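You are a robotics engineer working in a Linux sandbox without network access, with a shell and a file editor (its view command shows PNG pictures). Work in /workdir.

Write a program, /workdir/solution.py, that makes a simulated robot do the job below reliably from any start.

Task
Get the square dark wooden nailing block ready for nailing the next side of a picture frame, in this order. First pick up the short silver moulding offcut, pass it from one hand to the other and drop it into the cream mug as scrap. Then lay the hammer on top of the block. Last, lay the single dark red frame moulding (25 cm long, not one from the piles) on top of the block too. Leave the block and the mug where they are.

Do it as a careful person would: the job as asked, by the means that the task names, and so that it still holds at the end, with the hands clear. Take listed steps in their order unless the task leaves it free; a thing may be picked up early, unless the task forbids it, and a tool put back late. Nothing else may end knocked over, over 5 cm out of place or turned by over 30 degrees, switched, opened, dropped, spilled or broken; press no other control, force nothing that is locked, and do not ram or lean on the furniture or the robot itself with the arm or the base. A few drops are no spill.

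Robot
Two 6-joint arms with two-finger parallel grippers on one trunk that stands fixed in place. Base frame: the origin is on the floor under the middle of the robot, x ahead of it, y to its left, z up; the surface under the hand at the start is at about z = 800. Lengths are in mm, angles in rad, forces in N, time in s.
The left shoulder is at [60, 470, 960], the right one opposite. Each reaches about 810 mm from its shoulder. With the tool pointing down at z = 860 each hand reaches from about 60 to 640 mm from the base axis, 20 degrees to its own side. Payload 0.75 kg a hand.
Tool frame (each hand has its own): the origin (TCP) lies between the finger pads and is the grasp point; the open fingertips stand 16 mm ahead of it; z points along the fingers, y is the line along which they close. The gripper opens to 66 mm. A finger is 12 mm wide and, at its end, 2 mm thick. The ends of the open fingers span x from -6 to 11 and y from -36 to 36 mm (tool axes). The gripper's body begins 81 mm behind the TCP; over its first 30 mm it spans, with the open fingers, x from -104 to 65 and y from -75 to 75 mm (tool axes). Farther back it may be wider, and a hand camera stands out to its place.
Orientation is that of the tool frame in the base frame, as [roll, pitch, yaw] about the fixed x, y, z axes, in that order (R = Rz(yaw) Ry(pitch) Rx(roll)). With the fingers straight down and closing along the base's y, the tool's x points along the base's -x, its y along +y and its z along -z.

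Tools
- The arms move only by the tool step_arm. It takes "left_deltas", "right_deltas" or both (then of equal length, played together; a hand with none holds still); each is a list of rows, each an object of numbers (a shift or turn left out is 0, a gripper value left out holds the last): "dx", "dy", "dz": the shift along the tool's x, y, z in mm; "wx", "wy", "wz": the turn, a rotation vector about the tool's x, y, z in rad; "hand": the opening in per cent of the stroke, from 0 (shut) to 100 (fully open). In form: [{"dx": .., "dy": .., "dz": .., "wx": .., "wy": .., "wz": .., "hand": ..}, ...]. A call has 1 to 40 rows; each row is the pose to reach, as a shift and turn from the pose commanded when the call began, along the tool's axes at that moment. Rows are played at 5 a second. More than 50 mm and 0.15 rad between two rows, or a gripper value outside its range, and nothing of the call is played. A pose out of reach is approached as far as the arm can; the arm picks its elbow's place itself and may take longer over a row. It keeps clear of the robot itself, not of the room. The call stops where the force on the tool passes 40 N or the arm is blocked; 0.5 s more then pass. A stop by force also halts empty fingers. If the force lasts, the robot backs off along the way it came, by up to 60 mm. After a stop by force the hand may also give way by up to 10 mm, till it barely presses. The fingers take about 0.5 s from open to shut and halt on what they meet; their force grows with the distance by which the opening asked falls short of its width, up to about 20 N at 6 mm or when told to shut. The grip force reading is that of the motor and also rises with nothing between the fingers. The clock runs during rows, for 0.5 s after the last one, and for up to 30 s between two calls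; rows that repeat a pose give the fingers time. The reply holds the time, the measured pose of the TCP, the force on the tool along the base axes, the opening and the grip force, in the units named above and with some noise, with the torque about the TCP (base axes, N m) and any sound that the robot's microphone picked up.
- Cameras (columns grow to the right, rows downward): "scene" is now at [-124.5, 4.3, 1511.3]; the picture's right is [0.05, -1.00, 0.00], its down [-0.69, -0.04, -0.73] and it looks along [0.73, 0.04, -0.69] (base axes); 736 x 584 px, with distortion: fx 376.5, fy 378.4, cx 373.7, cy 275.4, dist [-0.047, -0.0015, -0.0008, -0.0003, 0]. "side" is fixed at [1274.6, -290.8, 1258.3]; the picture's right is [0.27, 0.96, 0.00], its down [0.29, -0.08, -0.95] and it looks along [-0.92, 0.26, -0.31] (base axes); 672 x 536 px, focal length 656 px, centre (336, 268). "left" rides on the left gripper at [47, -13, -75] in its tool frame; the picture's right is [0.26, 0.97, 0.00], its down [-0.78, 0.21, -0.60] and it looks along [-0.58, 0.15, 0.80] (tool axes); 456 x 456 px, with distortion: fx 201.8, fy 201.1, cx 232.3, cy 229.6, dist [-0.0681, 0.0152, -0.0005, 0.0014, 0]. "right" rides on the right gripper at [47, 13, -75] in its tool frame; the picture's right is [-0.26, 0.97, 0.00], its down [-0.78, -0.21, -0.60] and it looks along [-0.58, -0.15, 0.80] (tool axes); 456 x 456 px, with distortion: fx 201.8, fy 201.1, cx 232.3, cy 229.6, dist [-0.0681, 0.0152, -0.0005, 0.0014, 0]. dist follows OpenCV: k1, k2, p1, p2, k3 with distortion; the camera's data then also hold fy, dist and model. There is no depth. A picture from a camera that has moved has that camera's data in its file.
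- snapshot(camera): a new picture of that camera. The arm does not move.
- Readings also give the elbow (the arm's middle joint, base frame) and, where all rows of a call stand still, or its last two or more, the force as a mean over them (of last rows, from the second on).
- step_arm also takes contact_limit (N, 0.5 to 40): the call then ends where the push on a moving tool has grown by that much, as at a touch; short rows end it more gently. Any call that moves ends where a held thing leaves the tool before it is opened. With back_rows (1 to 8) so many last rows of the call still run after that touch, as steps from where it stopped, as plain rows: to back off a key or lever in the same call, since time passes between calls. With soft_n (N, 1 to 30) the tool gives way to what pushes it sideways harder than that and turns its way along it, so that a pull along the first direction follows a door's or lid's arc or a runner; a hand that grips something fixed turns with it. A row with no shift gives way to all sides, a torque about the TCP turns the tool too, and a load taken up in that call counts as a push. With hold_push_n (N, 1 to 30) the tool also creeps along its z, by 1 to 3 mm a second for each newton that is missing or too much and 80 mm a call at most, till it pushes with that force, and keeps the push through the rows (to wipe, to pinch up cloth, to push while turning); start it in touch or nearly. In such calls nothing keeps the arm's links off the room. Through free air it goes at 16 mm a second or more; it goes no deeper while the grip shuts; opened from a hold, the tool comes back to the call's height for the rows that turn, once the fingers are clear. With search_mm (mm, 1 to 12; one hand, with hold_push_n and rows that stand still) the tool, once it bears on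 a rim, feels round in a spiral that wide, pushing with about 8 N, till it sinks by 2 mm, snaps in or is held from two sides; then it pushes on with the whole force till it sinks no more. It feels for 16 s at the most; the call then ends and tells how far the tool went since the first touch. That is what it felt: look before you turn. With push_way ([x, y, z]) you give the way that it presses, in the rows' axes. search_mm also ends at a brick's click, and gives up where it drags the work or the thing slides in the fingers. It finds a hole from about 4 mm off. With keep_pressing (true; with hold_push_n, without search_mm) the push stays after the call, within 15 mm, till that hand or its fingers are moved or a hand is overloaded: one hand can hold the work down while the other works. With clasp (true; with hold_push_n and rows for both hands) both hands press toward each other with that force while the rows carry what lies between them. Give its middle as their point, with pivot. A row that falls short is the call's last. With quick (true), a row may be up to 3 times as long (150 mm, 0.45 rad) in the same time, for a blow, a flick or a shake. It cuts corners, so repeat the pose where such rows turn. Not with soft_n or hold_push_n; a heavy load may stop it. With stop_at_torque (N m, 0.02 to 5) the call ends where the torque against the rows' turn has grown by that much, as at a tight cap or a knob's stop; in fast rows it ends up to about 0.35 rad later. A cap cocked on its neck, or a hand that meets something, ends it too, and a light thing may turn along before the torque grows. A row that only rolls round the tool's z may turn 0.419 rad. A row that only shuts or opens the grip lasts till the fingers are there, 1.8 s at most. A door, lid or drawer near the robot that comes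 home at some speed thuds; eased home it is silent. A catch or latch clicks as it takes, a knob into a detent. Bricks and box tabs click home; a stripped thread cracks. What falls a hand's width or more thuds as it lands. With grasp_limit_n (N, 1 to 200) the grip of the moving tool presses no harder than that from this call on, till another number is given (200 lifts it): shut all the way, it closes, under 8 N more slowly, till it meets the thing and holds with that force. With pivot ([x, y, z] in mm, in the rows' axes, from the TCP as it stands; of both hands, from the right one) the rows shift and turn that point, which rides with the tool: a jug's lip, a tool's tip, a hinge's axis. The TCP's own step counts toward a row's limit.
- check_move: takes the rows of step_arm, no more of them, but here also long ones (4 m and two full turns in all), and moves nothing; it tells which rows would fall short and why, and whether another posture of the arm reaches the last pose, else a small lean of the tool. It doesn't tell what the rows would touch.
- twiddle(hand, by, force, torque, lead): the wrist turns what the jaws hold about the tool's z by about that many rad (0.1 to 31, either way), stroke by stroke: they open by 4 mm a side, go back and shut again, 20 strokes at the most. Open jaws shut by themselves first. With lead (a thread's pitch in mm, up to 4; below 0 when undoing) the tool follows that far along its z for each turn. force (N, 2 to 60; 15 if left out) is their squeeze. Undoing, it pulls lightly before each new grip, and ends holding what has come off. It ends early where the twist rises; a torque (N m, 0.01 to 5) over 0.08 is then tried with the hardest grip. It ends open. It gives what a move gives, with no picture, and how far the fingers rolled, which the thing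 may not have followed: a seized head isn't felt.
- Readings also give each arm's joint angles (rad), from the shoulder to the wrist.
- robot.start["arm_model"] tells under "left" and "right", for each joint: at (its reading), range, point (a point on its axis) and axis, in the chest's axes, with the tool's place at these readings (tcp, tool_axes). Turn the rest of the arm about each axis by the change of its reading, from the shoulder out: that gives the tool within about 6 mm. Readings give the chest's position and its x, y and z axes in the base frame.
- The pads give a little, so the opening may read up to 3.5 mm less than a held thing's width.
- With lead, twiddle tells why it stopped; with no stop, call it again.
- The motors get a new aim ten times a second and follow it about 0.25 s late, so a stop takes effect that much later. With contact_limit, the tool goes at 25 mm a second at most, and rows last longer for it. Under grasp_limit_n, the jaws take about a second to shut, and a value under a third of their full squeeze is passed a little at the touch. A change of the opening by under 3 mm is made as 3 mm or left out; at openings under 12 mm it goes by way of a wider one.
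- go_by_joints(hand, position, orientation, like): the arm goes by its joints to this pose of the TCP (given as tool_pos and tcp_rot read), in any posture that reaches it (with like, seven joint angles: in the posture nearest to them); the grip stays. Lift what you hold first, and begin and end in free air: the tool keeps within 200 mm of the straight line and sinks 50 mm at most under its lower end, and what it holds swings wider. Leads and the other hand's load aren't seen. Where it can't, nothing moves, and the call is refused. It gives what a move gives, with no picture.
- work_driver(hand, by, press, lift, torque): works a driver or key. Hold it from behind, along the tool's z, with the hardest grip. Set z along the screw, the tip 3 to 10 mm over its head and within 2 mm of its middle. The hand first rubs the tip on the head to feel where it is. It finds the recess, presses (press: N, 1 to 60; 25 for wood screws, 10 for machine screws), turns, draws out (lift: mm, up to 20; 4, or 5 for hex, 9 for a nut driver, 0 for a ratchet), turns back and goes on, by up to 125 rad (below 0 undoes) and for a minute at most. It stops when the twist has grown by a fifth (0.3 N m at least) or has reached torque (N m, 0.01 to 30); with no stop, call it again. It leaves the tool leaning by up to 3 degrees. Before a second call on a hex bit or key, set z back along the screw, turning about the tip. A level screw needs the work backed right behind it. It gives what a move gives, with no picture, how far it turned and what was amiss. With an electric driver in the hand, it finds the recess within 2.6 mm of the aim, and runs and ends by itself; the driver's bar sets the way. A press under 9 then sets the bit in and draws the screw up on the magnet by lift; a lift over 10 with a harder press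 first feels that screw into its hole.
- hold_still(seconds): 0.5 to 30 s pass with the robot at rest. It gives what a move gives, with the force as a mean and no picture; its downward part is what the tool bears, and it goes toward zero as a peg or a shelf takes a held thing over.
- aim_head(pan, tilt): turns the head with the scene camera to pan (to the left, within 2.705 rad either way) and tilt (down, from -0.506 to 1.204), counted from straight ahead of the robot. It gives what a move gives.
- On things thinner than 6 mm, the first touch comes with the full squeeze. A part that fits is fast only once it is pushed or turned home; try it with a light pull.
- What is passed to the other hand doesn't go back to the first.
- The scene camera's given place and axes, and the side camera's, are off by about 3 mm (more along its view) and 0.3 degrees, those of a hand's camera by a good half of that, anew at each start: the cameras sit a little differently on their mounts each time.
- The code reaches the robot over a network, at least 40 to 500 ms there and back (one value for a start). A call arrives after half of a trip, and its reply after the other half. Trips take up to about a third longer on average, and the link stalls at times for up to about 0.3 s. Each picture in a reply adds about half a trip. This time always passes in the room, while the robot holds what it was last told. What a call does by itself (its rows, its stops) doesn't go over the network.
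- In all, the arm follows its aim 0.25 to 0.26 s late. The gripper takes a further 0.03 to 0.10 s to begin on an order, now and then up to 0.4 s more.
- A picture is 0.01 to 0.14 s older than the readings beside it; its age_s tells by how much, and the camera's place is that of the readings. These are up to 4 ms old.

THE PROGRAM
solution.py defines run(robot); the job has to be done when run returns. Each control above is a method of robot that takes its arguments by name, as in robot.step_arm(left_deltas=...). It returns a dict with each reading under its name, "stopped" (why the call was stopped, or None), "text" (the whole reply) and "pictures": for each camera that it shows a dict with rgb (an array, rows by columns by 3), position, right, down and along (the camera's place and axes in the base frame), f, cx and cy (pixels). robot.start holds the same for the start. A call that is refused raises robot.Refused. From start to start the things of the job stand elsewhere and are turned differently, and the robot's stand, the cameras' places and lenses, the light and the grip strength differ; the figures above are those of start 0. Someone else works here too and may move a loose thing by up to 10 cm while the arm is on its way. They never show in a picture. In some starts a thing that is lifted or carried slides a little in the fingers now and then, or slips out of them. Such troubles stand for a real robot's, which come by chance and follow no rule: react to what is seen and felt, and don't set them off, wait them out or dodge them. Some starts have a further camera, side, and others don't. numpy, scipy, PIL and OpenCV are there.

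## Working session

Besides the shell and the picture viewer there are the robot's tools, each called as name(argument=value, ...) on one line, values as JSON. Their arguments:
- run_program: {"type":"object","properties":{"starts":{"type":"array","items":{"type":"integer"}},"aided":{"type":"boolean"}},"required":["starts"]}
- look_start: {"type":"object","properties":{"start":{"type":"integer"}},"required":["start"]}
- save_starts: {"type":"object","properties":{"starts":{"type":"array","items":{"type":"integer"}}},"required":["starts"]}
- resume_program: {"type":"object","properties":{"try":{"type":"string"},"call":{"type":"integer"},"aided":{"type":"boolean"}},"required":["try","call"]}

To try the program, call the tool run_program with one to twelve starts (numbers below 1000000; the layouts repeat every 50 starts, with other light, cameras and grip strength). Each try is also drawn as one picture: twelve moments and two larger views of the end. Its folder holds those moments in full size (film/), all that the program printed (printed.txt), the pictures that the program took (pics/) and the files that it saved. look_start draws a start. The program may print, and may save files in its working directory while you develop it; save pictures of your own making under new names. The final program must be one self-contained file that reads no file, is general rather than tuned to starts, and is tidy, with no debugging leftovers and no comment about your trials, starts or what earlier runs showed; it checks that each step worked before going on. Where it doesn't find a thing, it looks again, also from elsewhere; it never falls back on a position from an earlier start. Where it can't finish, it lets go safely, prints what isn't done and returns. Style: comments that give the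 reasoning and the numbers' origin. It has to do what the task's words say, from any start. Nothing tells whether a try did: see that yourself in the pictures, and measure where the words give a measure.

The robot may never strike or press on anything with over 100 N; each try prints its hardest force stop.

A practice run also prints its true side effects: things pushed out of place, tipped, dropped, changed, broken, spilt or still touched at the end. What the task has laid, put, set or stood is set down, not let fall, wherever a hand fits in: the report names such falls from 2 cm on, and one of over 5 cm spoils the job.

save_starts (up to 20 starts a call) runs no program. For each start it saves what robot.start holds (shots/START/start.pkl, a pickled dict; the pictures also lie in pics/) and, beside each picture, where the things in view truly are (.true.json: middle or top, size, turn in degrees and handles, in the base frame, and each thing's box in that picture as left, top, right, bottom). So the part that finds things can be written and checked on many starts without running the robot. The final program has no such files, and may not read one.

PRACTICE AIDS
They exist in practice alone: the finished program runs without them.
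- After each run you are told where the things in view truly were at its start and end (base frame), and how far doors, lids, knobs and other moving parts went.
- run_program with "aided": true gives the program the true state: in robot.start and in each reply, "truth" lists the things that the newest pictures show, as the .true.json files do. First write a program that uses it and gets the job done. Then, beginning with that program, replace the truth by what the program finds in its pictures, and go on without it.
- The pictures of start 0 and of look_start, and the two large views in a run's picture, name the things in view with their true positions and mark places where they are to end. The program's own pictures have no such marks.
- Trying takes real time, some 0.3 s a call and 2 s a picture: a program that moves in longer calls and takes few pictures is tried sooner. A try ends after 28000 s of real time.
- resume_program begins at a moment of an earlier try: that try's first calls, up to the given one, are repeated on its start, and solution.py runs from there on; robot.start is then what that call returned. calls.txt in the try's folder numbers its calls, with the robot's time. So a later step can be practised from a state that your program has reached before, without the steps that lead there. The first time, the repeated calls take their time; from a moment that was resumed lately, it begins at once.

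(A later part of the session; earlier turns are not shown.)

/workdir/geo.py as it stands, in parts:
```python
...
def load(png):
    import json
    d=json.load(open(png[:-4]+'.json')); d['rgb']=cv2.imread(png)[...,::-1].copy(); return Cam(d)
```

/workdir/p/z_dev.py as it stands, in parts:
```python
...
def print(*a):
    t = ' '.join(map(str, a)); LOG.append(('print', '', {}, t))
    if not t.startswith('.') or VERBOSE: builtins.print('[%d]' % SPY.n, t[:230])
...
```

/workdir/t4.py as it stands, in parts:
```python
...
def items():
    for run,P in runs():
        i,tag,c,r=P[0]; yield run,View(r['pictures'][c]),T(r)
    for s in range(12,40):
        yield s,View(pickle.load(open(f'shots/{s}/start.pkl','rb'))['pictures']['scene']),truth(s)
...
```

```bash
cd /workdir && cat p/e_arms.py p/f_plan.py
```

```text
# -------------------------------------------------------------------------------------------------- arms

UPPER_ARM, FOREARM, WRIST_TO_TCP = 305.8, 300.0, 200.0    # between the joints of the arm model
MAX_STRETCH = 590.0    # shoulder to wrist, a little short of a straight elbow
STROKE, FINGERTIP, PAD_X = 66.0, 16.0, 3.0    # the pads' middle lies 3 mm along the tool's x


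class Arm:
    def __init__(self, rig, side):
        self.rig, self.side = rig, side
        start = rig.robot.start
        self.shoulder = np.add(start['chest position'], start['arm_model'][side]['point'][1])
        self.outward = np.sign(self.shoulder[1])
        self.park = Pose([330, 470 * self.outward, 1080], tool_axes(0))    # clear of the scene camera's view
        self.load, self.held, self.load_width = None, None, None    # the thing, its pose in the tool, its width

    @property
    def pose(self):
        reading = self.rig.reading
        return Pose(reading[self.side + '_tool_pos'], turn('xyz', reading[self.side + '_tcp_rot']))

    @property
    def width(self):
        return self.rig.reading[self.side + '_gripper_width']

    def wrist(self, pose):
        return pose.backed(WRIST_TO_TCP).p

    def stretch(self, pose):
        return np.linalg.norm(self.wrist(pose) - self.shoulder)

    def azimuth(self, pose):
        x, y, _ = self.wrist(pose) - self.shoulder
        return np.arctan2(y, x)

    def elbow(self, pose):
        stretch = self.stretch(pose)
        cosine = (UPPER_ARM ** 2 + stretch ** 2 - FOREARM ** 2) / (2 * UPPER_ARM * stretch)
        rise = np.arcsin((self.wrist(pose) - self.shoulder)[2] / stretch) + np.arccos(np.clip(cosine, -1, 1))
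        return self.shoulder + UPPER_ARM * (np.cos(rise) * heading(self.azimuth(pose)) + np.sin(rise) * UP)

    def wrist_bend(self, pose):
        return np.arccos(np.clip(unit(self.wrist(pose) - self.elbow(pose)) @ pose.R[:, 2], -1, 1))

    def balls(self, pose, opening):
        """Centres and radii of balls that fill the camera, the gripper's body, the fingers and the forearm."""
        balls = [(47, 0, -75, 24), (-80, 0, -103, 28), (0, 0, -165, 35)] + [(0, y, -118, 30) for y in steps(78, 39)]
        for z, beyond_pad, radius in ((11, 1, 5), (-4, 4, 7), (-22, 8, 11), (-45, 14, 17), (-72, 20, 22)):
            balls += [(PAD_X, side * (opening / 2 + beyond_pad), z, radius) for side in (-1, 1)]
        balls = np.array(balls)
        forearm = np.linspace(self.wrist(pose), self.elbow(pose), 7)
        return np.vstack([pose.apply(balls[:, :3]), forearm]), np.r_[balls[:, 3], np.full(7, 36)]

    def within_reach(self, pose):
        x, y, z = self.wrist(pose) - self.shoulder
        return pose.shifted(-excess(np.hypot(x, y), np.sqrt(MAX_STRETCH ** 2 - z ** 2)) * heading(self.azimuth(pose)))

    def lean_and_yaw(self, pose):
        """The tool's lean from straight down and its yaw, counted so that no path crosses the last joint's stop."""
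        lean = unit(np.cross(-UP, pose.R[:, 2])) * np.arccos(np.clip(-pose.R[2, 2], -1, 1))
        yaw, azimuth = Pose(pose.p, spin(-lean) @ pose.R @ FINGERS_DOWN).yaw, self.azimuth(pose)
        return np.r_[lean, azimuth + wrap(yaw - azimuth)]

    def path(self, start, goal, count):
        """Poses on the straight way, eased in and out."""
        first, last = self.lean_and_yaw(start), self.lean_and_yaw(goal)
        poses = []
        for share in (1 - np.cos(np.pi * np.arange(1, count + 1) / count)) / 2:
            angles = first + share * (last - first)
            poses.append(self.within_reach(Pose(start.p + share * (goal.p - start.p), spin(angles[:3]) @ tool_axes(angles[3]))))
        return poses

    def rows_needed(self, goal, step):
        """Easing makes the fastest row 1.6 times the mean, which keeps it under 50 mm and 0.15 rad."""
        swing = np.linalg.norm(self.lean_and_yaw(goal) - self.lean_and_yaw(self.pose))
        return int(np.ceil(max(np.linalg.norm(goal.p - self.pose.p) / step, swing / 0.075, 1)))

    def move(self, goal, step=25.0, opening=None, touch=None):
        return self.rig.move({self: goal}, step, opening, touch)

    def settle(self, goal):
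        """Friction leaves the tool short of its aim; asking for what is still missing takes that up."""
        for _ in range(3):
            off = self.within_reach(goal).inv() @ self.pose
            if np.linalg.norm(off.p) < 2.5 and Rotation.from_matrix(off.R).magnitude() < 0.02:
                return
            self.move(goal)

    def touch_down(self, goal, pushes=3):
        """Sinks past the goal, 7 mm a time, until a touch is felt or the tool no longer follows."""
        for push in range(1, pushes + 1):
            aim = goal.raised(-7 * push)
            if not self.move(aim, 5, touch=12) or self.pose.p[2] - aim.p[2] > 4.5:
                return

    def fingers(self, opening):
        self.rig.call('step_arm', **{self.side + '_deltas': [{'hand': per_cent(opening)}] * 2})

    def take_load(self, stick, held):
        self.load, self.held, self.load_width = stick, held, self.width

    def release(self, gap=18.0):
        self.load = None
        self.fingers(self.width + gap)


def per_cent(opening):
    return float(np.clip(100 * opening / STROKE, 0, 100))


def row(shift, opening):
    values = np.r_[shift.p, Rotation.from_matrix(shift.R).as_rotvec()]
    numbers = dict(zip(('dx', 'dy', 'dz', 'wx', 'wy', 'wz'), map(float, values)))
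    return numbers if opening is None else {**numbers, 'hand': per_cent(opening)}


class Rig:
    """The robot with its latest readings."""

    def __init__(self, robot, bench):
        self.robot, self.bench, self.reading = robot, bench, robot.start
        self.arms = Arm(self, 'left'), Arm(self, 'right')

    def call(self, name, **arguments):
        """Makes a call, then checks that the hands still hold what they held."""
        try:
            self.reading = getattr(self.robot, name)(**arguments)
        except self.robot.Refused as refusal:
            raise Setback(f'refused: {refusal}')
        for arm in self.arms:
            stick = arm.load
            if stick and abs(arm.width - arm.load_width) > 7:
                self.bench.where[stick] = arm.pose @ arm.held
                arm.load_width = arm.width
                if arm.width < 8:
                    arm.load = None
                raise Setback(f'the {stick.name} slipped in the {arm.side} hand')

    def view(self, camera):
        view = View(self.robot.snapshot(camera=camera)['pictures'][camera])
        for arm in self.arms:
            if camera == arm.side:
                view.hide(finger_parts(arm.width, FINGER_MASK), arm.pose)
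            elif camera == 'scene':    # the balls are grown by the error of the readings
                centres, radii = arm.balls(arm.pose, arm.width)
                view.hide_balls(centres, radii + 15)
        return view

    def move(self, goals, step=25.0, opening=None, touch=None):
        """Moves the arms at step mm a row. With touch (N) it returns False at a contact; other stops are setbacks.

        Rows count from the measured pose but are added to the commanded one, so what makes up for sag is kept.
        """
        count = max(arm.rows_needed(goal, step) for arm, goal in goals.items())
        paths = {arm: [arm.pose] + arm.path(arm.pose, goal, count) for arm, goal in goals.items()}
        for first in range(0, count, 36):
            arguments = {'contact_limit': touch} if touch else {}
            for arm, path in paths.items():
                rows = [row(path[first].inv() @ pose, opening) for pose in path[first + 1:first + 37]]
                arguments[arm.side + '_deltas'] = rows + rows[-1:]
            self.call('step_arm', **arguments)
            if self.reading['stopped']:
                if touch:
                    return False
                raise Setback(self.reading['stopped'])
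        for arm, path in paths.items():
            if np.linalg.norm(arm.pose.p - path[-1].p) > 45:    # more than friction explains
                raise Setback(f'the {arm.side} arm fell short')
        return True


# ---------------------------------------------------------------------------------------------- planning
# Choices are ranked by a cost in which 10 is about a mild lean of the tool and 100 is likely trouble.

PITCHES = np.radians(np.arange(0, 41, 5))    # beyond 40 degrees the hand's camera comes down on the thing


class Grip(namedtuple('Grip', 'along way pitch roll')):
    """Where on a stick's length the pads close, which way the hand heads along it (1 or -1), and how it leans."""

    def tool(self, stick, pose):
        """The tool's pose at the stick, with the lowest corner of the open fingers level with its underside."""
        rest, x = stick.rest(pose), self.way * pose.R[:, 0]
        y = unit(np.cross(UP, x))
        lean = tool_axes(0, self.pitch, self.roll)
        corners = box((PAD_X - 5, PAD_X + 5), np.array([-0.5, 0.5]) * stick.opening, (FINGERTIP,)) @ lean.T
        pads = lean @ (PAD_X, 0, FINGERTIP - 9)
        frame = Pose(pose.apply([self.along, 0, 0]), np.c_[x, y, np.cross(x, y)])
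        return frame @ Pose([-pads[0], -pads[1], -rest.height - corners[:, 2].min()], lean)

    def cost(self):
        pitch, roll = np.degrees([self.pitch, self.roll])
        return 0.25 * pitch + 0.5 * abs(roll) + 0.06 * roll ** 2


def stretch_cost(stretch):
    return 5 * excess(stretch, MAX_STRETCH - 4) + 0.1 * excess(stretch, 560)


def posture_cost(arm, tool):
    """Keeps off a straight elbow, a straight wrist and the stops of the last two joints (2.2 and 3.05 rad)."""
    twist, bend = abs(arm.lean_and_yaw(tool)[3] - arm.azimuth(tool)), arm.wrist_bend(tool)
    return (stretch_cost(arm.stretch(tool)) + 2 * twist + 60 * excess(twist, 2.0)
            + 150 * excess(0.35, bend) + 300 * excess(bend, 2.0))


def tool_cost(bench, arm, stick, tool, opening):
    """Posture and nearness to other things. It is judged 10 mm up, as the fingertips are meant to touch down."""
    centres, radii = arm.balls(tool.raised(10), opening)
    gaps = ((bench.gap_to_mug(centres), 25), (bench.gap_to_block(centres), 8), (bench.gap_to_others(centres, stick), 12))
    return posture_cost(arm, tool.raised(20)) + sum(3 * excess(wanted, (gap - radii).min()) for gap, wanted in gaps)


def pick_options(bench, arm, stick, pitches=PITCHES, behind=0.0):
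    """For each way round and pitch, the cost and the grip with the best roll; behind sets the pads back."""
    pose = bench.where[stick]
    rolls = np.radians(steps(24 if stick is HAMMER else 16, 4))    # only the handle is round enough for more
    for way, pitch in product((1, -1), pitches):
        grips = [Grip(stick.grasp[0] - way * behind, way, pitch, roll) for roll in rolls]
        yield min((grip.cost() + tool_cost(bench, arm, stick, grip.tool(stick, pose), stick.opening), grip) for grip in grips)


def places_on_block(bench, stick, rest):
    """Poses for the stick on the block's top, best first, with their costs.

    Both things are about as long as the top, so they lie side by side: the hammer in the right half, where the
    right hand reaches, and the moulding in the left.
    """
    if stick is HAMMER:
        options = box(steps(70, 5), np.arange(-65, 0, 5), np.radians(np.arange(0, 360, 5)))
    else:
        options = box(np.arange(-50, -15, 5), np.arange(35, 75, 5), np.radians(np.r_[steps(15, 5), 180 + steps(15, 5)]))
    middles, yaws = options[:, :2], options[:, 2:]
    spine = stick.spine @ turn('x', rest.roll).T
    x = middles[:, :1] + np.cos(yaws) * spine[:, 0] - np.sin(yaws) * spine[:, 1]
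    y = middles[:, 1:] + np.sin(yaws) * spine[:, 0] + np.cos(yaws) * spine[:, 1]
    inside = np.minimum(x - BLOCK_NEAR, BLOCK_HALF_WIDTH - np.abs(y))
    middle_inside = np.minimum(middles[:, 0] - BLOCK_NEAR, BLOCK_HALF_WIDTH - np.abs(middles[:, 1]))
    cost = 0.3 * excess(6, inside.min(axis=1)) + 0.6 * excess(55, middle_inside)
    if stick is HAMMER:    # the head lies wholly on the top; only the handle's end may bear on the fence
        head = spine[:, 0] < stick.balance[0]
        cost += 3 * excess(6, inside[:, head].min(axis=1)) + 3 * excess(x[:, head].max(axis=1), BLOCK_FENCE - 22)
        cost += 15 * (x.max(axis=1) > BLOCK_FENCE - 17) + 2 * excess(y.max(axis=1), 10)
    else:
        cost += 2 * excess(x.max(axis=1), BLOCK_FENCE - 30)
    block = bench.where[BLOCK]
    cost += 1.5 * excess(35, bench.gap_to_others(block.apply(np.stack([x, y, 0 * x + 10], -1)), stick).min(axis=1))
    best = np.argsort(cost)[:1500]
    return [block @ Pose([*middles[i], rest.height], turn('z', yaws[i, 0]) @ turn('x', rest.roll)) for i in best], cost[best]


Transfer = namedtuple('Transfer', 'cost arm grip release place')


def plan_transfer(bench, arms, stick):
    """Chooses arm, grip and place together, since near full reach one lean has to serve both ends."""
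    rest = stick.rest(bench.where[stick])
    places, place_costs = places_on_block(bench, stick, rest)
    origins, axes = np.array([place.p for place in places]), np.array([place.R for place in places])
    plans = []
    for arm in arms:
        for pick_cost, grip in pick_options(bench, arm, stick):
            # A roll that only the pick needs can be given up: the thing then rocks level as it is set down.
            for roll in {grip.roll, grip.roll / 2, 0.0}:
                release = grip._replace(roll=roll)
                tool = places[0].inv() @ release.tool(stick, places[0]).raised(20)
                stretches = np.linalg.norm(origins + axes @ arm.wrist(tool) - arm.shoulder, axis=1)
                for i in np.argsort(place_costs + stretch_cost(stretches))[:5]:
                    cost = tool_cost(bench, arm, stick, release.tool(stick, places[i]), rest.width + 18)
                    cost += pick_cost + place_costs[i] + 40 * abs(grip.roll - roll)
                    plans.append(Transfer(cost, arm, grip, release, places[i]))
    return min(plans, key=lambda plan: plan.cost)
```

```bash
cd /workdir && cat p/g_job.py
```

```text
# --------------------------------------------------------------------------------------------------- job

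TRIES = 6
CARRY = 45.0    # above the block's top: clears the hammer on it, and what slips has not far to fall
# The giving fingers close behind the offcut's middle, yet on its 40 mm long lip; the taking fingers come over
# the other end and keep their tips some 15 mm clear of them.
GIVER_BEHIND, TAKER_AHEAD = 13.0, 26.0


class Job:
    def __init__(self, robot):
        self.bench = Bench()
        self.rig = Rig(robot, self.bench)
        self.found = None    # what the last survey found; None once the hands have been at work since
        self.empty_mug = self.mug_now = None
        self.passed = False
        self.delivered = set()    # what a hand has let go of, on purpose, where it belongs

    # ---- looking

    def survey(self):
        """Finds everything in the scene picture, with the hands out of the way."""
        self.withdraw()
        self.rig.call('aim_head', pan=0.0, tilt=0.8)
        view, found = self.rig.view('scene'), set()
        for shape in (BLOCK, MUG):
            if not self.bench.locate(view, shape):
                self.look_around(shape)
            self.bench.mask(view, shape)
        mouth = box(steps(30, 2), steps(30, 2), (0,))
        mouth = self.bench.where[MUG].apply(mouth[np.linalg.norm(mouth, axis=1) < 30])
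        self.mug_now = sample(view.log, view.project(mouth)[None])[0]
        if not self.passed:
            self.empty_mug = self.mug_now
        if self.offcut_in_mug():
            self.bench.where.pop(OFFCUT, None)
        for stick in (MOULDING, HAMMER, OFFCUT):
            if not (stick is OFFCUT and self.offcut_in_mug()) and self.bench.locate(view, stick):
                self.bench.mask(view, stick)
                found.add(stick)
        self.found = found

    def offcut_in_mug(self):
        """The offcut and its shadow change most of what shows of the mug's inside; grain changes next to none."""
        return np.mean(np.abs(self.mug_now - self.empty_mug).max(axis=1) > 0.12) > 0.25

    def other_views(self):
        """Views from elsewhere, each with the region to search: the head turned, then each hand from above."""
        self.rig.move({arm: arm.park.shifted((-100, 60 * arm.outward, 30)) for arm in self.rig.arms})
        for pan in (0.3, -0.3):
            self.rig.call('aim_head', pan=pan, tilt=0.9)
            yield self.rig.view('scene'), WORK_AREA
        for arm, x in product(self.rig.arms, (300, 420, 540)):
            self.rig.move({other: other.park for other in self.rig.arms} |
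                          {arm: Pose([x, 250 * arm.outward, 1020], tool_axes(0))})
            yield self.rig.view(arm.side), (arm.pose.p + (40, 0, 0), (160, 280))

    def look_around(self, shape):
        for view, region in self.other_views():
            if shape is not BLOCK:
                self.bench.mask(view, BLOCK)
            if self.bench.locate(view, shape, region):
                return self.withdraw()
        raise Lost(f'the {shape.name} is nowhere to be seen')

    def look_at_stick(self, arm, stick, pose):
        """The stick's pose as the hand's camera has it, that is, with the error of this hand's readings."""
        view, pivot = self.rig.view(arm.side), pose.apply(stick.grasp)
        view.on_block[:] = self.bench.depth_on_block(pivot) > 0
        fits = []
        for rest in stick.rests:
            poses = [stick.rolled(pose, rest).turned(turn('z', yaw), pivot) for yaw in steps(0.3, 0.07)]
            for found in view.search(stick, poses, box(steps(45, 5), steps(45, 5), (0,)), 4, keep=3):
                fit = view.refine(stick, found, (8, 8, 4, 0.05, 0.05, 0.1), 7, stick.grasp)
                fits.append(fit._replace(score=fit.score + 0.04 * (rest is stick.rest(pose))))
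        fit = best_of(fits)
        if fit.seen < 0.25 or fit.quality < self.bench.least_quality(stick, pose) - 0.15:
            raise Setback(f'the {stick.name} is not where it was seen')
        # Height and slope are better known from what it rests on than from one picture.
        shift = (fit.pose.apply(stick.grasp) - pivot) * (1, 1, 0)
        return stick.rolled(pose, stick.rest(fit.pose)).turned(turn('z', fit.pose.yaw - pose.yaw), pivot).shifted(shift)

    def look_at_offer(self, giver, taker, pose, anchor, span):
        """The offered offcut's pose as the taking hand sees it, or None.

        End-on the offcut is small, so it is first found together with the fingers that hold it, then alone, as it
        may have slid in them. Only the place is taken over: the turns are too weakly seen.
        """
        view, axes = self.rig.view(taker.side), taker.pose.R
        fingers = [giver.held.inv().apply(part) for part in finger_parts(giver.width, FINGER)]
        with_fingers = Shape('offer', OFFCUT.parts + fingers, OFFCUT.colour)
        fit = Fit(pose, 0, 0, 0)
        for shape, shifts, reach in ((with_fingers, box(steps(span, 4), steps(span, 4), steps(30, 10)), 3.0),
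                                     (OFFCUT, box(steps(9, 1.5), steps(6, 1.5), steps(20, 4)), 1.5)):
            poses = [fit.pose.turned(spin(axes @ tilt), fit.pose.apply(anchor)) for tilt in box(*[steps(0.11, 0.11)] * 3)]
            fit = best_of(view.refine(shape, found, (15, 15, 15, 0.15, 0.15, 0.15), 1.33 * reach, anchor)
                          for found in view.search(shape, poses, shifts @ axes.T, reach))
        return pose.shifted(fit.pose.apply(anchor) - pose.apply(anchor)) if fit.quality > 0.5 else None

    def look_at_mug(self, arm):
        """The mug's place as the hand's camera has it."""
        view, mug = self.rig.view(arm.side), self.bench.where[MUG]
        view.hide([box((-56, 56), (-19, 19), (-13, 13))], arm.pose @ arm.held)
        fit = best_of(view.refine(MUG, found, (8, 8, 4, 0.04, 0.04, 0.01), 5)
                      for found in view.search(MUG, [mug], box(steps(130, 2.5), steps(130, 2.5), (0,)), 2, keep=3))
        if fit.seen < 0.4 or fit.quality < 0.75:
            return False
        self.bench.where[MUG] = flat([*fit.pose.p[:2], MUG_RIM], 0)
        return True

    # ---- handling

    def withdraw(self):
        """Sets down what a hand still holds, then takes both hands up and aside."""
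        for arm in self.rig.arms:
            if arm.load:
                arm.load = None
                arm.move(arm.pose.raised(TABLE - arm.pose.p[2]), 5, touch=12)
            if arm.width < 35:
                arm.release()
        low = [arm for arm in self.rig.arms if arm.pose.p[2] < MUG_RIM + 60]
        if low:    # together, as they may be close to each other
            rise = MUG_RIM + 70 - min(arm.pose.p[2] for arm in low)
            self.rig.move({arm: arm.pose.raised(rise) for arm in low}, 14)
        self.rig.move({arm: arm.park for arm in self.rig.arms}, opening=STROKE)

    def pick(self, arm, stick, grip):
        """Comes down on the stick, looking at each stage, since it may be moved meanwhile; then grips it."""
        surveyed = pose = self.bench.where[stick]
        # Lower than 25 mm the fingers hide the hammer's head.
        for height in (140, 65, 25) if stick is HAMMER else (140, 65, 25, 8):
            above = grip.tool(stick, pose).raised(height)
            arm.move(above, 25 if height > 100 else 12, opening=stick.opening)
            if height < 50:
                arm.settle(above)
            last, pose = pose, self.look_at_stick(arm, stick, pose)
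            along, across, _ = last.inv().apply(pose.apply(stick.grasp)) - stick.grasp
            if height < 100 and (abs(along) > 30 or np.linalg.norm(np.cross(pose.apply(stick.grasp) - last.p, last.R[:, 0])) > 15):
                raise Setback(f'the {stick.name} has been moved')
        if stick is MOULDING:    # the hand sees only its far end, and no better than the scene camera
            pose = pose.shifted(0.5 * pose.inv().apply(surveyed.p)[0] * pose.R[:, 0])
        tool = grip.tool(stick, pose)
        arm.settle(tool.raised(8))
        arm.touch_down(tool, pushes=3 if pose.R[2, 0] ** 2 + np.sin(2 * np.arctan2(*pose.R[2, 1:])) ** 2 < 0.01 else 1)
        self.bench.carried.add(stick)
        arm.fingers(0)
        rest = min([stick.rest(pose)] + stick.rests, key=lambda rest: abs(rest.width - arm.width))
        if abs(rest.width - arm.width) > 5:
            raise Setback(f'the fingers did not close on the {stick.name} as planned')
        # Closing centres the stick between the pads; only along its length does the hand's true place count.
        slide = (arm.pose.p - tool.p) @ pose.R[:, 0] * pose.R[:, 0]
        arm.take_load(stick, tool.shifted(slide).inv() @ stick.rolled(pose, rest))
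        lowest = pose.apply(stick.spine)[:, 2].min() - 4
        lifted = arm.pose.raised(BLOCK_TOP + CARRY - lowest)
        arm.move(lifted, 10)
        arm.settle(lifted)

    def hand_over(self, giver, taker):
        """Offers the offcut over the free table before the block, its free end sloping up toward the taker."""
        for sideways in (40, 0, 80):    # another try gets another background
            offer = Pose(self.bench.where[BLOCK].p + (-215, sideways * giver.outward, 65),
                         tool_axes(-giver.outward * np.pi / 2, np.radians(50)))
            giver.move(offer)
            giver.settle(offer)
            held = self.take_over(giver, taker)
            if held:
                giver.release(20)
                taker.take_load(OFFCUT, held)
                giver.move(giver.pose.backed(70), 12)
                return
            taker.release(30)
            taker.move(taker.pose.backed(110), 12)
        giver.move(Pose(offer.p, tool_axes(offer.yaw + np.pi)))
        raise Setback('the hands did not meet')

    def take_over(self, giver, taker):
        """Brings the taker end-on over the offcut and shuts it; gives the offcut's pose in it, or None."""
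        pose = giver.pose @ giver.held
        free_end = -np.sign(giver.held.R[0, 0])
        on_edge = giver.load_width < 23
        # The taker closes crosswise to the giver. On a mitred end, its pads keep toward the long outer face.
        width = FACE_UP.width if on_edge else ON_EDGE.width
        anchor = np.array([free_end * TAKER_AHEAD, 0 if on_edge else -4, 0])
        z = -free_end * pose.R[:, 0]
        y = unit(np.cross(z, (-1, 0, 0)))    # its camera is toward the robot, where it has room and sees the table
        axes = np.c_[np.cross(y, z), y, z]

        def tool():
            return Pose(pose.apply(anchor) - PAD_X * axes[:, 0], axes)

        taker.move(tool().backed(140), opening=width + 35)
        for distance, span in ((75, 36), (45, 24), (15, 12)):
            taker.move(tool().backed(distance), 12)
            taker.settle(tool().backed(distance))
            seen = self.look_at_offer(giver, taker, pose, anchor, span)
            if seen is None and distance == 45:
                return None
            pose = seen or pose
            taker.settle(tool().backed(distance))
        taker.move(tool(), 8)
        taker.settle(tool())
        taker.fingers(0)
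        return tool().inv() @ pose if abs(taker.width - width) < 5 else None

    def drop_into_mug(self, arm):
        """Hangs the offcut straight down, dips it most of the way into the mug and lets go."""
        lead = arm.held.R[:, 0] * np.sign(arm.held.R[2, 0])
        end = arm.held.p + OFFCUT.half * lead

        def over_mug(yaw, height):
            axes = tool_axes(yaw, np.arctan2(lead[0], lead[2]))
            return Pose(self.bench.where[MUG].p + height * UP - axes @ end, axes)

        yaw = min(steps(np.pi, 0.1), key=lambda yaw: posture_cost(arm, over_mug(yaw, 30)))
        upright = Pose(arm.pose.p, over_mug(yaw, 0).R)
        arm.move(upright.raised(MUG_RIM + 35 - upright.apply(end)[2]), 14)
        for attempt in range(4):
            arm.move(over_mug(yaw, 25 + 20 * attempt))    # from higher up, the camera sees more
            before = self.bench.where[MUG]
            if not self.look_at_mug(arm):
                continue
            arm.move(over_mug(yaw, 25), 14)
            arm.settle(over_mug(yaw, 25))
            if np.linalg.norm(self.bench.where[MUG].p - before.p) > 10 and self.look_at_mug(arm):
                arm.settle(over_mug(yaw, 25))
            arm.move(over_mug(yaw, -65), 10, touch=15)
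            if arm.pose.apply(end)[2] < MUG_RIM - 25:    # otherwise it has met the rim
                arm.release(16)
                arm.move(arm.pose.raised(90), 12)
                return
            arm.move(arm.pose.raised(45), 12)
        raise Setback('the offcut did not go into the mug')

    def scrap_offcut(self):
        mug = self.bench.where[MUG]
        taker, giver = sorted(self.rig.arms, key=lambda arm: np.linalg.norm(arm.shoulder - mug.p))
        if self.passed:    # it does not go back to the first hand; held at a slant, it can be hung into the mug
            self.pick(taker, OFFCUT, min(pick_options(self.bench, taker, OFFCUT, PITCHES[-1:], GIVER_BEHIND))[1])
        else:
            self.pick(giver, OFFCUT, min(pick_options(self.bench, giver, OFFCUT, PITCHES, GIVER_BEHIND))[1])
            self.hand_over(giver, taker)
            self.passed = True
            giver.move(giver.park, opening=STROKE)
        self.drop_into_mug(taker)

    def carry(self, arm, goal):
        """Takes the load straight to goal, or over the top if the hand or the load would come near the mug."""
        def gap(tool):
            centres, radii = arm.balls(tool, arm.width)
            spine = (tool @ arm.held).apply(arm.load.spine)
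            return min((self.bench.gap_to_mug(centres) - radii).min(), self.bench.gap_to_mug(spine).min() - 9)

        if min(map(gap, arm.path(arm.pose, goal, 20))) < min(20, gap(arm.pose) - 2, gap(goal) - 2):
            detour = MUG_RIM + 35 - BLOCK_TOP - CARRY
            arm.move(arm.pose.raised(detour), 12)
            arm.move(goal.raised(detour), 18)
        arm.move(goal, 18)

    def lay_on_block(self, stick):
        _, arm, grip, release, place = plan_transfer(self.bench, self.rig.arms, stick)
        self.pick(arm, stick, grip)
        self.carry(arm, release.tool(stick, place).raised(CARRY))
        # The block is loose too. Partly hidden, it is less exactly found, so only a clear shift counts.
        block, view = self.bench.where[BLOCK], self.rig.view('scene')
        view.hide(stick.parts, arm.pose @ arm.held)
        if self.bench.locate(view, BLOCK, (block.p, (50, 50))) and np.linalg.norm(self.bench.where[BLOCK].p - block.p) > 20:
            place = self.bench.where[BLOCK] @ block.inv() @ place
            self.carry(arm, release.tool(stick, place).raised(CARRY))
        tool = release.tool(stick, place)
        arm.settle(tool.raised(CARRY))
        arm.move(tool.raised(12), 8)
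        arm.settle(tool.raised(12))
        arm.touch_down(tool)
        arm.release()
        self.bench.where[stick] = place
        arm.move(arm.pose.raised(70), 12)

    # ---- the steps, each until it holds

    def is_done(self, stick):
        if self.found is None:
            self.survey()
        if stick is OFFCUT and self.offcut_in_mug():
            return True
        if stick not in self.found:
            self.look_around(stick)
            self.found.add(stick)
        # What has only fallen onto the block is taken up again and set down.
        return stick is not OFFCUT and stick in self.delivered and self.bench.lies_on_block(stick)

    def see_through(self, stick):
        """Returns whether the stick is where it belongs."""
        for tries_left in range(TRIES, -1, -1):
            try:
                if self.is_done(stick):
                    return True
                if tries_left:
                    self.found = None
                    self.delivered.discard(stick)
                    self.scrap_offcut() if stick is OFFCUT else self.lay_on_block(stick)
                    self.delivered.add(stick)
            except Setback as setback:
                print(f'Setback: {setback}.')
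            except Lost as lost:
                print(f'{lost}.'.capitalize())
                if stick in self.delivered:
                    print(f'The {stick.name} was let go of in its place, but no picture confirms that it is there.')
                return stick in self.delivered
        return False


def run(robot):
    job = Job(robot)
    # The hammer comes up once more, as laying the moulding must not have pushed it off.
    todo = [(OFFCUT, 'the offcut from hand to hand and into the mug'), (HAMMER, 'the hammer onto the block'),
            (MOULDING, 'the moulding onto the block'), (HAMMER, 'the last check of the hammer')]
    while todo and job.see_through(todo[0][0]):
        todo.pop(0)
    for _ in range(2):
        try:
            job.withdraw()
            break
        except Setback as setback:
            print(f'The hands are not clear: {setback}.')
    print('Not done: ' + '; '.join(what for _, what in todo) + '.' if todo else 'Done.')
```

```bash
cd /workdir && cat p/z_dev.py build.py pr.py calls.py sh.py nlib.py; ls runs
```

```text
# ---------------------------------------------------------------- dev only
import pickle, time, sys, builtins
LOG = []; TR = {}
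KEY = {'silver offcut': 'silver', 'red moulding': 'twenty', 'hammer': 'hammer', 'mug': 'mug', 'block': 'nailinT'}
def print(*a):
    t = ' '.join(map(str, a)); LOG.append(('print', '', {}, t))
    if not t.startswith('.') or VERBOSE: builtins.print('[%d]' % SPY.n, t[:230])
VERBOSE = False
class Spy:
    def __init__(s, robot):
        s._r = robot; s.start = robot.start; s.Refused = robot.Refused; s.n = 0; s.last = robot.start
        LOG.append(('start', '', {}, robot.start))
    def __getattr__(s, name):
        f = getattr(s._r, name)
        def g(**k):
            r = f(**k); s.n += 1
            fr = sys._getframe(1); st = []
            while fr and len(st) < 8: st.append(fr.f_code.co_name); fr = fr.f_back
            tag = next((n for n in st if n not in ('view', 'call', 'move', 'settle', 'fingers', 'release', 'g', 'w', 'touch_down')), '')
            LOG.append((name, tag, k, r))
            if name == 'snapshot':
                r['reading'] = s.last
                for t in r.get('truth', []): TR[t['name'][:6] + ('T' if 'top' in t else '')] = t
            else: s.last = r
            if r['stopped'] and 'as much as was asked' not in r['text'] or 'out of reach' in r['text'] or 'thud' in r['text']:
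                print('!!', tag, [l[:110] for l in r['text'].split('\n') if not l.startswith(('left_', 'right_', 'chest', 'head', 't:', 'left joints', 'right joints'))])
            return r
        return g
def truepose(shape):
    t = TR.get(KEY[shape.name])
    if t is None: return None
    if shape is BLOCK: return flat(t['top'], np.radians(t['yaw'] + 90))
    p = flat(t['centre'], np.radians(t['yaw']))
    return flat([*p.apply([-19, 0, 0])[:2], MUG_RIM], 0) if shape is MUG else Pose(p.apply([0, -3 * (shape is HAMMER), 0]), p.R)
def err(shape, pose):
    t = truepose(shape)
    if t is None or pose is None: return str(pose)
    a = getattr(shape, 'grasp', np.zeros(3))
    d = t.inv().apply(pose.apply(a)) - a
    return '%s(%.0f %.0f %.0f y%.0f r%.0f|t%s)' % (shape.name[:3], *d, np.degrees(wrap(pose.yaw - t.yaw)), np.degrees(np.arctan2(pose.R[2, 1], pose.R[2, 2])), TR[KEY[shape.name]].get('tilt'))
LASTFIT = []
_best = best_of
def best_of(fits):
    f = _best(fits); LASTFIT.append('q%.2f/s%.1f' % (f.quality, f.seen)); return f
def hook(cls, name, after):
    f = getattr(cls, name)
    def w(*a, **k):
        del LASTFIT[:]
        try: r = f(*a, **k)
        except Setback: print('.' + name, 'setback', LASTFIT[-2:]); raise
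        after(r, *a, **k); return r
    setattr(cls, name, w)
def inhand(tag, job, arm):
    if TR and arm.load:
        job.rig.view(arm.side); print('.' + tag, err(arm.load, arm.pose @ arm.held), 'w', arm.width)
hook(Job, 'survey', lambda r, j: print('.survey', *[err(s, j.bench.where[s]) for s in (BLOCK, MUG, *j.found)], *LASTFIT, 'mug', j.offcut_in_mug()))
hook(Job, 'look_at_stick', lambda r, j, arm, s, p: print('.look', err(s, r), *LASTFIT))
hook(Job, 'look_at_offer', lambda r, j, g, t, p, a, sp: print('.offer', r and np.round(t.pose.R.T @ (r.p - p.p)), *LASTFIT))
hook(Job, 'look_at_mug', lambda r, j, arm: print('.mug', r, err(MUG, j.bench.where[MUG]), err(OFFCUT, arm.pose @ arm.held), *LASTFIT))
hook(Job, 'pick', lambda r, j, arm, s, g: inhand('lifted %s w%d p%.0f r%.0f' % (arm.side, g.way, *np.degrees(g[2:])), j, arm))
hook(Job, 'carry', lambda r, j, arm, g: inhand('carried', j, arm))
hook(Job, 'hand_over', lambda r, j, g, t: inhand('passed', j, t))
_run = run
def run(robot):
    global SPY
    SPY = Spy(robot); t0 = time.process_time()
    try: _run(SPY)
    finally:
        print('t', SPY.last['t'], 'cpu %.0f' % (time.process_time() - t0)); pickle.dump(LOG, open('log.pkl', 'wb'))
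import sys,glob
parts=sorted(glob.glob('p/[a-g]_*.py'))+['p/%s.py'%a for a in sys.argv[1:]]
open('solution.py','w').write(''.join(open(f).read() for f in parts))
compile(open('solution.py').read(),'solution.py','exec')
import pickle,sys
for run in sys.argv[1:]:
    n=0; print('==',run)
    for name,tag,k,r in pickle.load(open(f'runs/{run}/log.pkl','rb')):
        if name=='print': print(n,r[:260])
        elif name!='start': n+=1
import pickle,sys,numpy as np
L=pickle.load(open(f'runs/{sys.argv[1]}/log.pkl','rb')); a=int(sys.argv[2]); b=int(sys.argv[3]); side=sys.argv[4] if len(sys.argv)>4 else None
n=0
for name,tag,k,r in L:
    if name=='print':
        if a<=n<=b: print('      #',r[:200])
        continue
    if name!='start': n+=1
    if not a<=n<=b: continue
    if name=='snapshot': print(n,'snap',tag,k['camera']); continue
    for s in ('left','right'):
        if s+'_deltas' in k and (side is None or s[0]==side):
            print(n,s[0],'t',r['t'],'rows',len(k[s+'_deltas']),r[s+'_tool_pos'],'F',r[s+'_wrist_force'],'w',r[s+'_gripper_width'],r[s+'_gripper_force'],(r['stopped'] or '')[:70], [l for l in r['text'].split('\n') if 'sound' in l or 'thud' in l])
# sh.py RUN cols scale n1 n2 .. : pictures by call number (scene cropped round the block)
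import pickle,sys,cv2,numpy as np
from mont import mont
L=pickle.load(open(f'runs/{sys.argv[1]}/log.pkl','rb')); n=0; o=[]
for name,tag,k,r in L:
    if name not in('print','start'): n+=1
    if name=='snapshot' and (str(n) in sys.argv[4:] or tag in sys.argv[4:]):
        c=k['camera']; im=r['pictures'][c]['rgb'][...,::-1]
        if c=='scene': im=cv2.resize(im[170:410,170:570],None,fx=1.5,fy=1.5,interpolation=cv2.INTER_CUBIC)
        im=np.ascontiguousarray((255*(im/255.)**0.7).astype(np.uint8)); cv2.putText(im,f'{n} {tag} {c}',(3,14),0,0.5,(0,255,0),1); o.append(im)
mont(o,'v/m.png',int(sys.argv[2]),float(sys.argv[3]))
import glob,pickle,time,sys
for f in sorted(glob.glob('p/[a-g]_*.py')): exec(compile(open(f).read(),f,'exec'))
from mont import mont
from lg import pics
def runs(pat):
    for d in sorted(glob.glob('runs/'+pat)):
        yield d[5:],pics(d[5:])
def T(r): return {t['name'][:6]+('T' if 'top' in t else ''):t for t in r.get('truth',[])}
KEY={OFFCUT:'silver',MOULDING:'twenty',HAMMER:'hammer',MUG:'mug',BLOCK:'nailinT'}
def truepose(shape,TR):
    t=TR.get(KEY[shape])
    if t is None: return None
    if shape is BLOCK: return flat(t['top'], np.radians(t['yaw'] + 90))
    p = flat(t['centre'], np.radians(t['yaw']))
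    return flat([*p.apply([-19, 0, 0])[:2], MUG_RIM], 0) if shape is MUG else Pose(p.apply([0, -3 * (shape is HAMMER), 0]), p.R)
def gam(im): return np.ascontiguousarray((255*(im[...,::-1]/255.)**0.7).astype(np.uint8))
def draw(im,v,shape,pose,col=(0,255,0),k=1):
    pts,_=v.outline(shape,pose,160)
    for p in v.project(pose.apply(pts)): cv2.circle(im,tuple(int(x) for x in ((p+.5)*k).round()),0 if k<2 else 1,col,-1)
class FakeRobot:
    class Refused(Exception): pass
    def __init__(s,start): s.start=start
    def snapshot(s,camera): return s.pic
def fakejob(r=None):
    rb=FakeRobot(pickle.load(open('shots/0/start.pkl','rb'))); j=Job(rb)
    if r: rb.pic=r; j.rig.reading=r['reading']
    return j
003_start0
004_start1
005_start14
005_start3
006_start10
006_start11
006_start17
006_start2
006_start4
006_start5
006_start6
006_start7
006_start8
006_start9
007_start0
007_start5
```

```bash
cd /workdir && python pr.py 007_start0 | cut -c1-200 | tail -42; python calls.py 007_start0 62 86 | cut -c1-210
```

```text
== 007_start0
3 .survey blo(2 4 0 y1 r-0|tNone) mug(3 -0 -0 y0 r0|t0) ham(5 3 0 y-0 r0|t0) sil(-5 -4 0 y1 r0|t0) red(3 5 0 y0 r0|t0) q0.98/s1.0 q1.00/s1.0 q1.00/s1.0 q1.00/s1.0 q1.00/s1.0 mug False
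5 .look sil(-8 2 0 y1 r0|t0) q1.00/s1.0
7 .look sil(-4 3 0 y0 r0|t0) q1.00/s1.0
9 .look sil(-2 3 0 y0 r0|t0) q1.00/s1.0
11 .look sil(-1 3 0 y-0 r0|t0) q1.00/s1.0
16 .lifted left w-1 p0 r0 sil(-1 0 -0 y-1 r-0|t0) w 29.2
21 .offer [  1.   5. -14.] q0.86/s0.9 q0.84/s1.0
27 .offer [ 2. -0. -2.] q0.87/s0.9 q0.84/s1.0
33 .offer [-2. -1.  7.] q0.80/s0.9 q0.81/s1.0
39 .passed sil(-0 4 4 y0 r-1|t53) w 17.3
43 .mug True mug(-1 0 0 y0 r0|t0) sil(-0 -3 5 y-144 r-0|t90) q0.92/s0.7
51 .survey blo(3 4 0 y1 r-0|tNone) mug(3 -1 -0 y0 r0|t0) ham(5 3 0 y-0 r0|t0) red(4 5 0 y0 r0|t0) q0.98/s1.0 q1.00/s1.0 q1.00/s1.0 q1.00/s1.0 mug True
53 .look ham(6 3 0 y0 r0|t0) q1.00/s0.4
55 .look ham(3 3 0 y0 r0|t0) q0.81/s0.6
57 .look ham(-4 4 0 y0 r0|t0) q0.97/s0.8
63 .lifted right w1 p40 r0 ham(-5 1 0 y1 r-0|t0) w 17.3
65 .carried ham(46 -2 -53 y25 r1|t84) w 17.3
72 !! lay_on_block ['stops so far: 1, the hardest at 40 N', 'stopped in row 2 (right hand): the force on the tool passed its limit at 40 N (the readings are from after the']
72 Setback: stopped in row 2 (right hand): the force on the tool passed its limit at 40 N (the readings are from after the stop); the commanded pose is now the measured one.
78 .survey blo(3 3 0 y0 r-0|tNone) mug(3 -1 -0 y-0 r0|t0) ham(-28 -33 0 y-96 r-0|t1) red(4 5 0 y0 r0|t0) q0.97/s1.0 q1.00/s1.0 q0.93/s1.0 q0.59/s0.9 mug True
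80 .look ham(-45 -5 0 y-85 r-0|t1) q0.43/s0.8
82 .look ham(-49 48 0 y-86 r-0|t1) q0.49/s0.5
82 .pick setback ['q0.49/s0.5']
82 Setback: the hammer has been moved.
86 .survey blo(3 4 0 y0 r-0|tNone) mug(3 -1 -0 y0 r0|t0) ham(7 -4 0 y1 r180|t1) red(4 5 0 y0 r0|t0) q0.97/s1.0 q1.00/s1.0 q0.93/s1.0 q0.95/s0.8 mug True
88 .look ham(1 -10 0 y-7 r180|t1) q0.66/s0.5
90 .look ham(1 -6 0 y-4 r180|t1) q0.66/s0.5
94 .look ham(2 -3 0 y2 r180|t1) q0.56/s0.4
100 .lifted left w-1 p30 r0 ham(6 -1 -16 y2 r179|t24) w 17.7
102 .carried ham(11 8 -11 y-1 r-179|t25) w 17.7
113 .survey blo(3 4 0 y1 r-0|tNone) mug(3 -1 -0 y0 r0|t0) ham(-17 -5 -0 y-0 r0|t0) red(4 5 0 y0 r0|t0) q0.98/s1.0 q1.00/s1.0 q1.00/s1.0 q0.98/s0.7 mug True
115 .look red(9 -2 0 y1 r0|t0) q0.99/s0.9
117 .look red(14 -3 0 y1 r0|t0) q0.98/s0.8
119 .look red(19 -3 0 y1 r0|t0) q1.00/s0.7
122 .look red(12 -3 0 y1 r0|t0) q0.99/s0.7
130 .lifted left w1 p0 r0 red(8 -3 0 y1 r-0|t0) w 29.2
132 .carried red(8 -5 0 y1 r0|t2) w 29.2
145 .survey blo(2 3 0 y0 r0|tNone) mug(3 -1 -0 y-0 r0|t0) ham(-19 -5 0 y-0 r180|t0) red(17 -0 6 y-180 r90|t0) q0.97/s1.0 q1.00/s1.0 q0.95/s0.8 q0.98/s0.7 mug True
146 Done.
146 t 250.4 cpu 24
62 r t 112.5 rows 2 [433.3, -79.4, 892.3] F [-0.5, -2.6, -12.5] w 17.3 20.2  []
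63 snap inhand right
      # .lifted right w1 p40 r0 ham(-5 1 0 y1 r-0|t0) w 17.3
64 r t 115.4 rows 10 [473.1, 64.7, 919.8] F [-17.3, -32.3, -5.7] w 17.3 19.8  []
65 snap inhand right
      # .carried ham(46 -2 -53 y25 r1|t84) w 17.3
66 snap lay_on_block scene
67 r t 117.6 rows 3 [471.3, 64.9, 901.1] F [5.1, 9.4, 6.6] w 17.3 20.0  []
68 r t 118.7 rows 2 [472.0, 65.7, 900.6] F [8.6, 13.8, 8.1] w 17.3 20.4  []
69 r t 119.8 rows 2 [470.3, 65.3, 899.5] F [8.3, 15.4, 10.9] w 17.3 20.2  []
70 r t 121.8 rows 7 [469.5, 65.2, 878.9] F [9.5, 18.9, 21.1] w 16.3 19.9  []
71 r t 122.9 rows 2 [469.9, 65.1, 878.7] F [-7.0, -11.0, 25.9] w 16.3 20.3  []
72 r t 124.0 rows 2 [470.1, 65.4, 879.2] F [-2.7, -2.9, 0.7] w 16.3 19.5 stopped in row 2 (right hand): the force on the tool passed its limit  []
      # !! lay_on_block ['stops so far: 1, the hardest at 40 N', 'stopped in row 2 (right hand): the force on the tool passed its limit at 40 N (the readings are from after the']
      # Setback: stopped in row 2 (right hand): the force on the tool passed its limit at 40 N (the readings are from after the stop); the commanded pose is now the measured one.
73 r t 125.7 rows 17 [470.7, 66.7, 879.1] F [0.2, 0.1, -1.5] w 16.3 20.1 stopped in row 5 (right hand): the force on the tool changed by as muc []
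74 r t 127.0 rows 2 [470.8, 66.3, 879.3] F [4.8, 6.9, 0.5] w 34.3 0.0  []
75 r t 129.3 rows 8 [468.4, 61.7, 941.4] F [0.4, 0.3, -8.5] w 34.3 0.1  []
76 l t 134.8 rows 24 [328.4, 470.5, 1081.7] F [-6.3, -0.5, -0.5] w 66.0 0.0  []
76 r t 134.8 rows 24 [329.7, -475.1, 1078.3] F [1.0, 0.8, -9.3] w 66.0 0.0  []
78 snap survey scene
      # .survey blo(3 3 0 y0 r-0|tNone) mug(3 -1 -0 y-0 r0|t0) ham(-28 -33 0 y-96 r-0|t1) red(4 5 0 y0 r0|t0) q0.97/s1.0 q1.00/s1.0 q0.93/s1.0 q0.59/s0.9 mug True
79 l t 143.2 rows 19 [516.9, 83.4, 982.3] F [-22.5, 20.7, -8.7] w 45.9 0.1  []
80 snap look_at_stick left
      # .look ham(-45 -5 0 y-85 r-0|t1) q0.43/s0.8
81 l t 145.8 rows 8 [485.2, 77.3, 888.4] F [20.4, -19.5, -0.7] w 45.9 0.2  []
82 snap look_at_stick left
      # .look ham(-49 48 0 y-86 r-0|t1) q0.49/s0.5
      # .pick setback ['q0.49/s0.5']
      # Setback: the hammer has been moved.
83 l t 148.3 rows 7 [484.2, 77.6, 963.0] F [1.3, -1.0, -8.1] w 45.9 0.1  []
84 l t 152.8 rows 19 [332.2, 473.9, 1081.3] F [11.5, -1.1, 3.0] w 66.0 0.0  []
84 r t 152.8 rows 19 [329.3, -470.6, 1081.8] F [-1.7, -1.5, -4.9] w 66.0 0.0  []
86 snap survey scene
      # .survey blo(3 4 0 y0 r-0|tNone) mug(3 -1 -0 y0 r0|t0) ham(7 -4 0 y1 r180|t1) red(4 5 0 y0 r0|t0) q0.97/s1.0 q1.00/s1.0 q0.93/s1.0 q0.95/s0.8 mug True
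```

```bash
cd /workdir && cat > gf.py <<'E'
import pickle,glob,numpy as np
for d in sorted(glob.glob('runs/00[3-9]*')):
    try: L=pickle.load(open(d+'/log.pkl','rb'))
    except Exception as e: print(d,e); continue
    o=[]
    for it in L:
        r=it[-1]
        if not isinstance(r,dict) or 'right_gripper_force' not in r: continue
        for s in('left','right'):
            if r[s+'_gripper_force']>5: o.append((s[0],round(r[s+'_gripper_width']),round(r[s+'_gripper_force'])))
    u=[]
    for x in o:
        if not u or u[-1][:2]!=x[:2]: u.append(x)
    import collections
    g=collections.defaultdict(list)
    for a,b,c in o: g[a,b].append(c)
    print(d[5:],{k:int(np.median(v)) for k,v in g.items()})
E
python gf.py; cat runs/007_start0/calls.txt | head -5; ls runs/007_start0
```

```text
003_start0 {}
004_start1 {('l', 29): 33, ('r', 18): 33, ('r', 17): 33}
005_start14 {('l', 29): 29, ('r', 0): 23, ('r', 17): 29}
005_start3 {('l', 29): 33, ('r', 18): 32, ('r', 17): 33, ('r', 0): 23}
006_start10 {('l', 29): 20, ('r', 19): 19, ('r', 17): 20}
006_start11 {('l', 29): 28, ('r', 15): 28, ('r', 17): 28, ('r', 0): 22, ('l', 0): 22}
006_start17 {('l', 29): 33, ('r', 17): 33}
006_start2 {('l', 29): 33, ('r', 18): 33, ('r', 17): 33, ('l', 30): 33}
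006_start4 {('l', 29): 21, ('r', 18): 21, ('r', 17): 21}
006_start5 {('l', 29): 26, ('r', 0): 19, ('r', 18): 26}
006_start6 {('l', 29): 31, ('r', 18): 31, ('r', 17): 31}
006_start7 {('l', 29): 27, ('r', 18): 28, ('r', 17): 27}
006_start8 {('l', 29): 28, ('r', 17): 28, ('r', 18): 28, ('r', 0): 20}
006_start9 {('l', 29): 33, ('r', 18): 32, ('r', 17): 32}
007_start0 {('l', 29): 20, ('r', 18): 20, ('r', 17): 20, ('r', 16): 20, ('l', 18): 20}
007_start5 {('l', 29): 26, ('r', 18): 26, ('r', 17): 26}
1 4.0 s step_arm
2 5.2 s aim_head
3 5.4 s snapshot
4 15.2 s step_arm
5 15.4 s snapshot
calls.txt
film
film.png
log.pkl
pics
printed.txt
solution.py
```

```bash
cd /workdir && grep -n -i "hammer" src/*.py | head -30; for s in 10 4 2 11; do grep -i -E "hammer" runs/006_start$s/printed.txt | cut -c1-220 | head -8; echo; done
```

```text
src/aid1.py:6:        if k in ('silver','hammer','twenty','mug','nailinT'): TR[k]=t
src/aid1.py:76:    for arm,k,name,op in ((R,'hammer','hammer',46),(L,'twenty','moulding',56)):
src/plan.py:45:HAMMER_OUTLINE = np.array([(-110, -43.5, 0), (-89, -43.5, 0), (-100, 43.5, 0), (-117, -3, 0), (117, -15, 0), (117, 9, 0)])
src/plan.py:52:    if name == 'hammer':
src/plan.py:54:        outline = HAMMER_OUTLINE
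src/plan.py:65:    if name == 'hammer':
src/plan.py:75:    along, across, opening = (-60.0, -3.0, 46.0) if name == 'hammer' else (0.0, 0.0, 56.0)
src/plan.py:82:            for roll in (range(-24, 25, 4) if name == 'hammer' else (-8, -4, 0, 4, 8)):
src/vision.py:20:def hammer_parts():
src/vision.py:44:HAMMER = Shape('hammer', hammer_parts(), (0, 0, 0.6))
```

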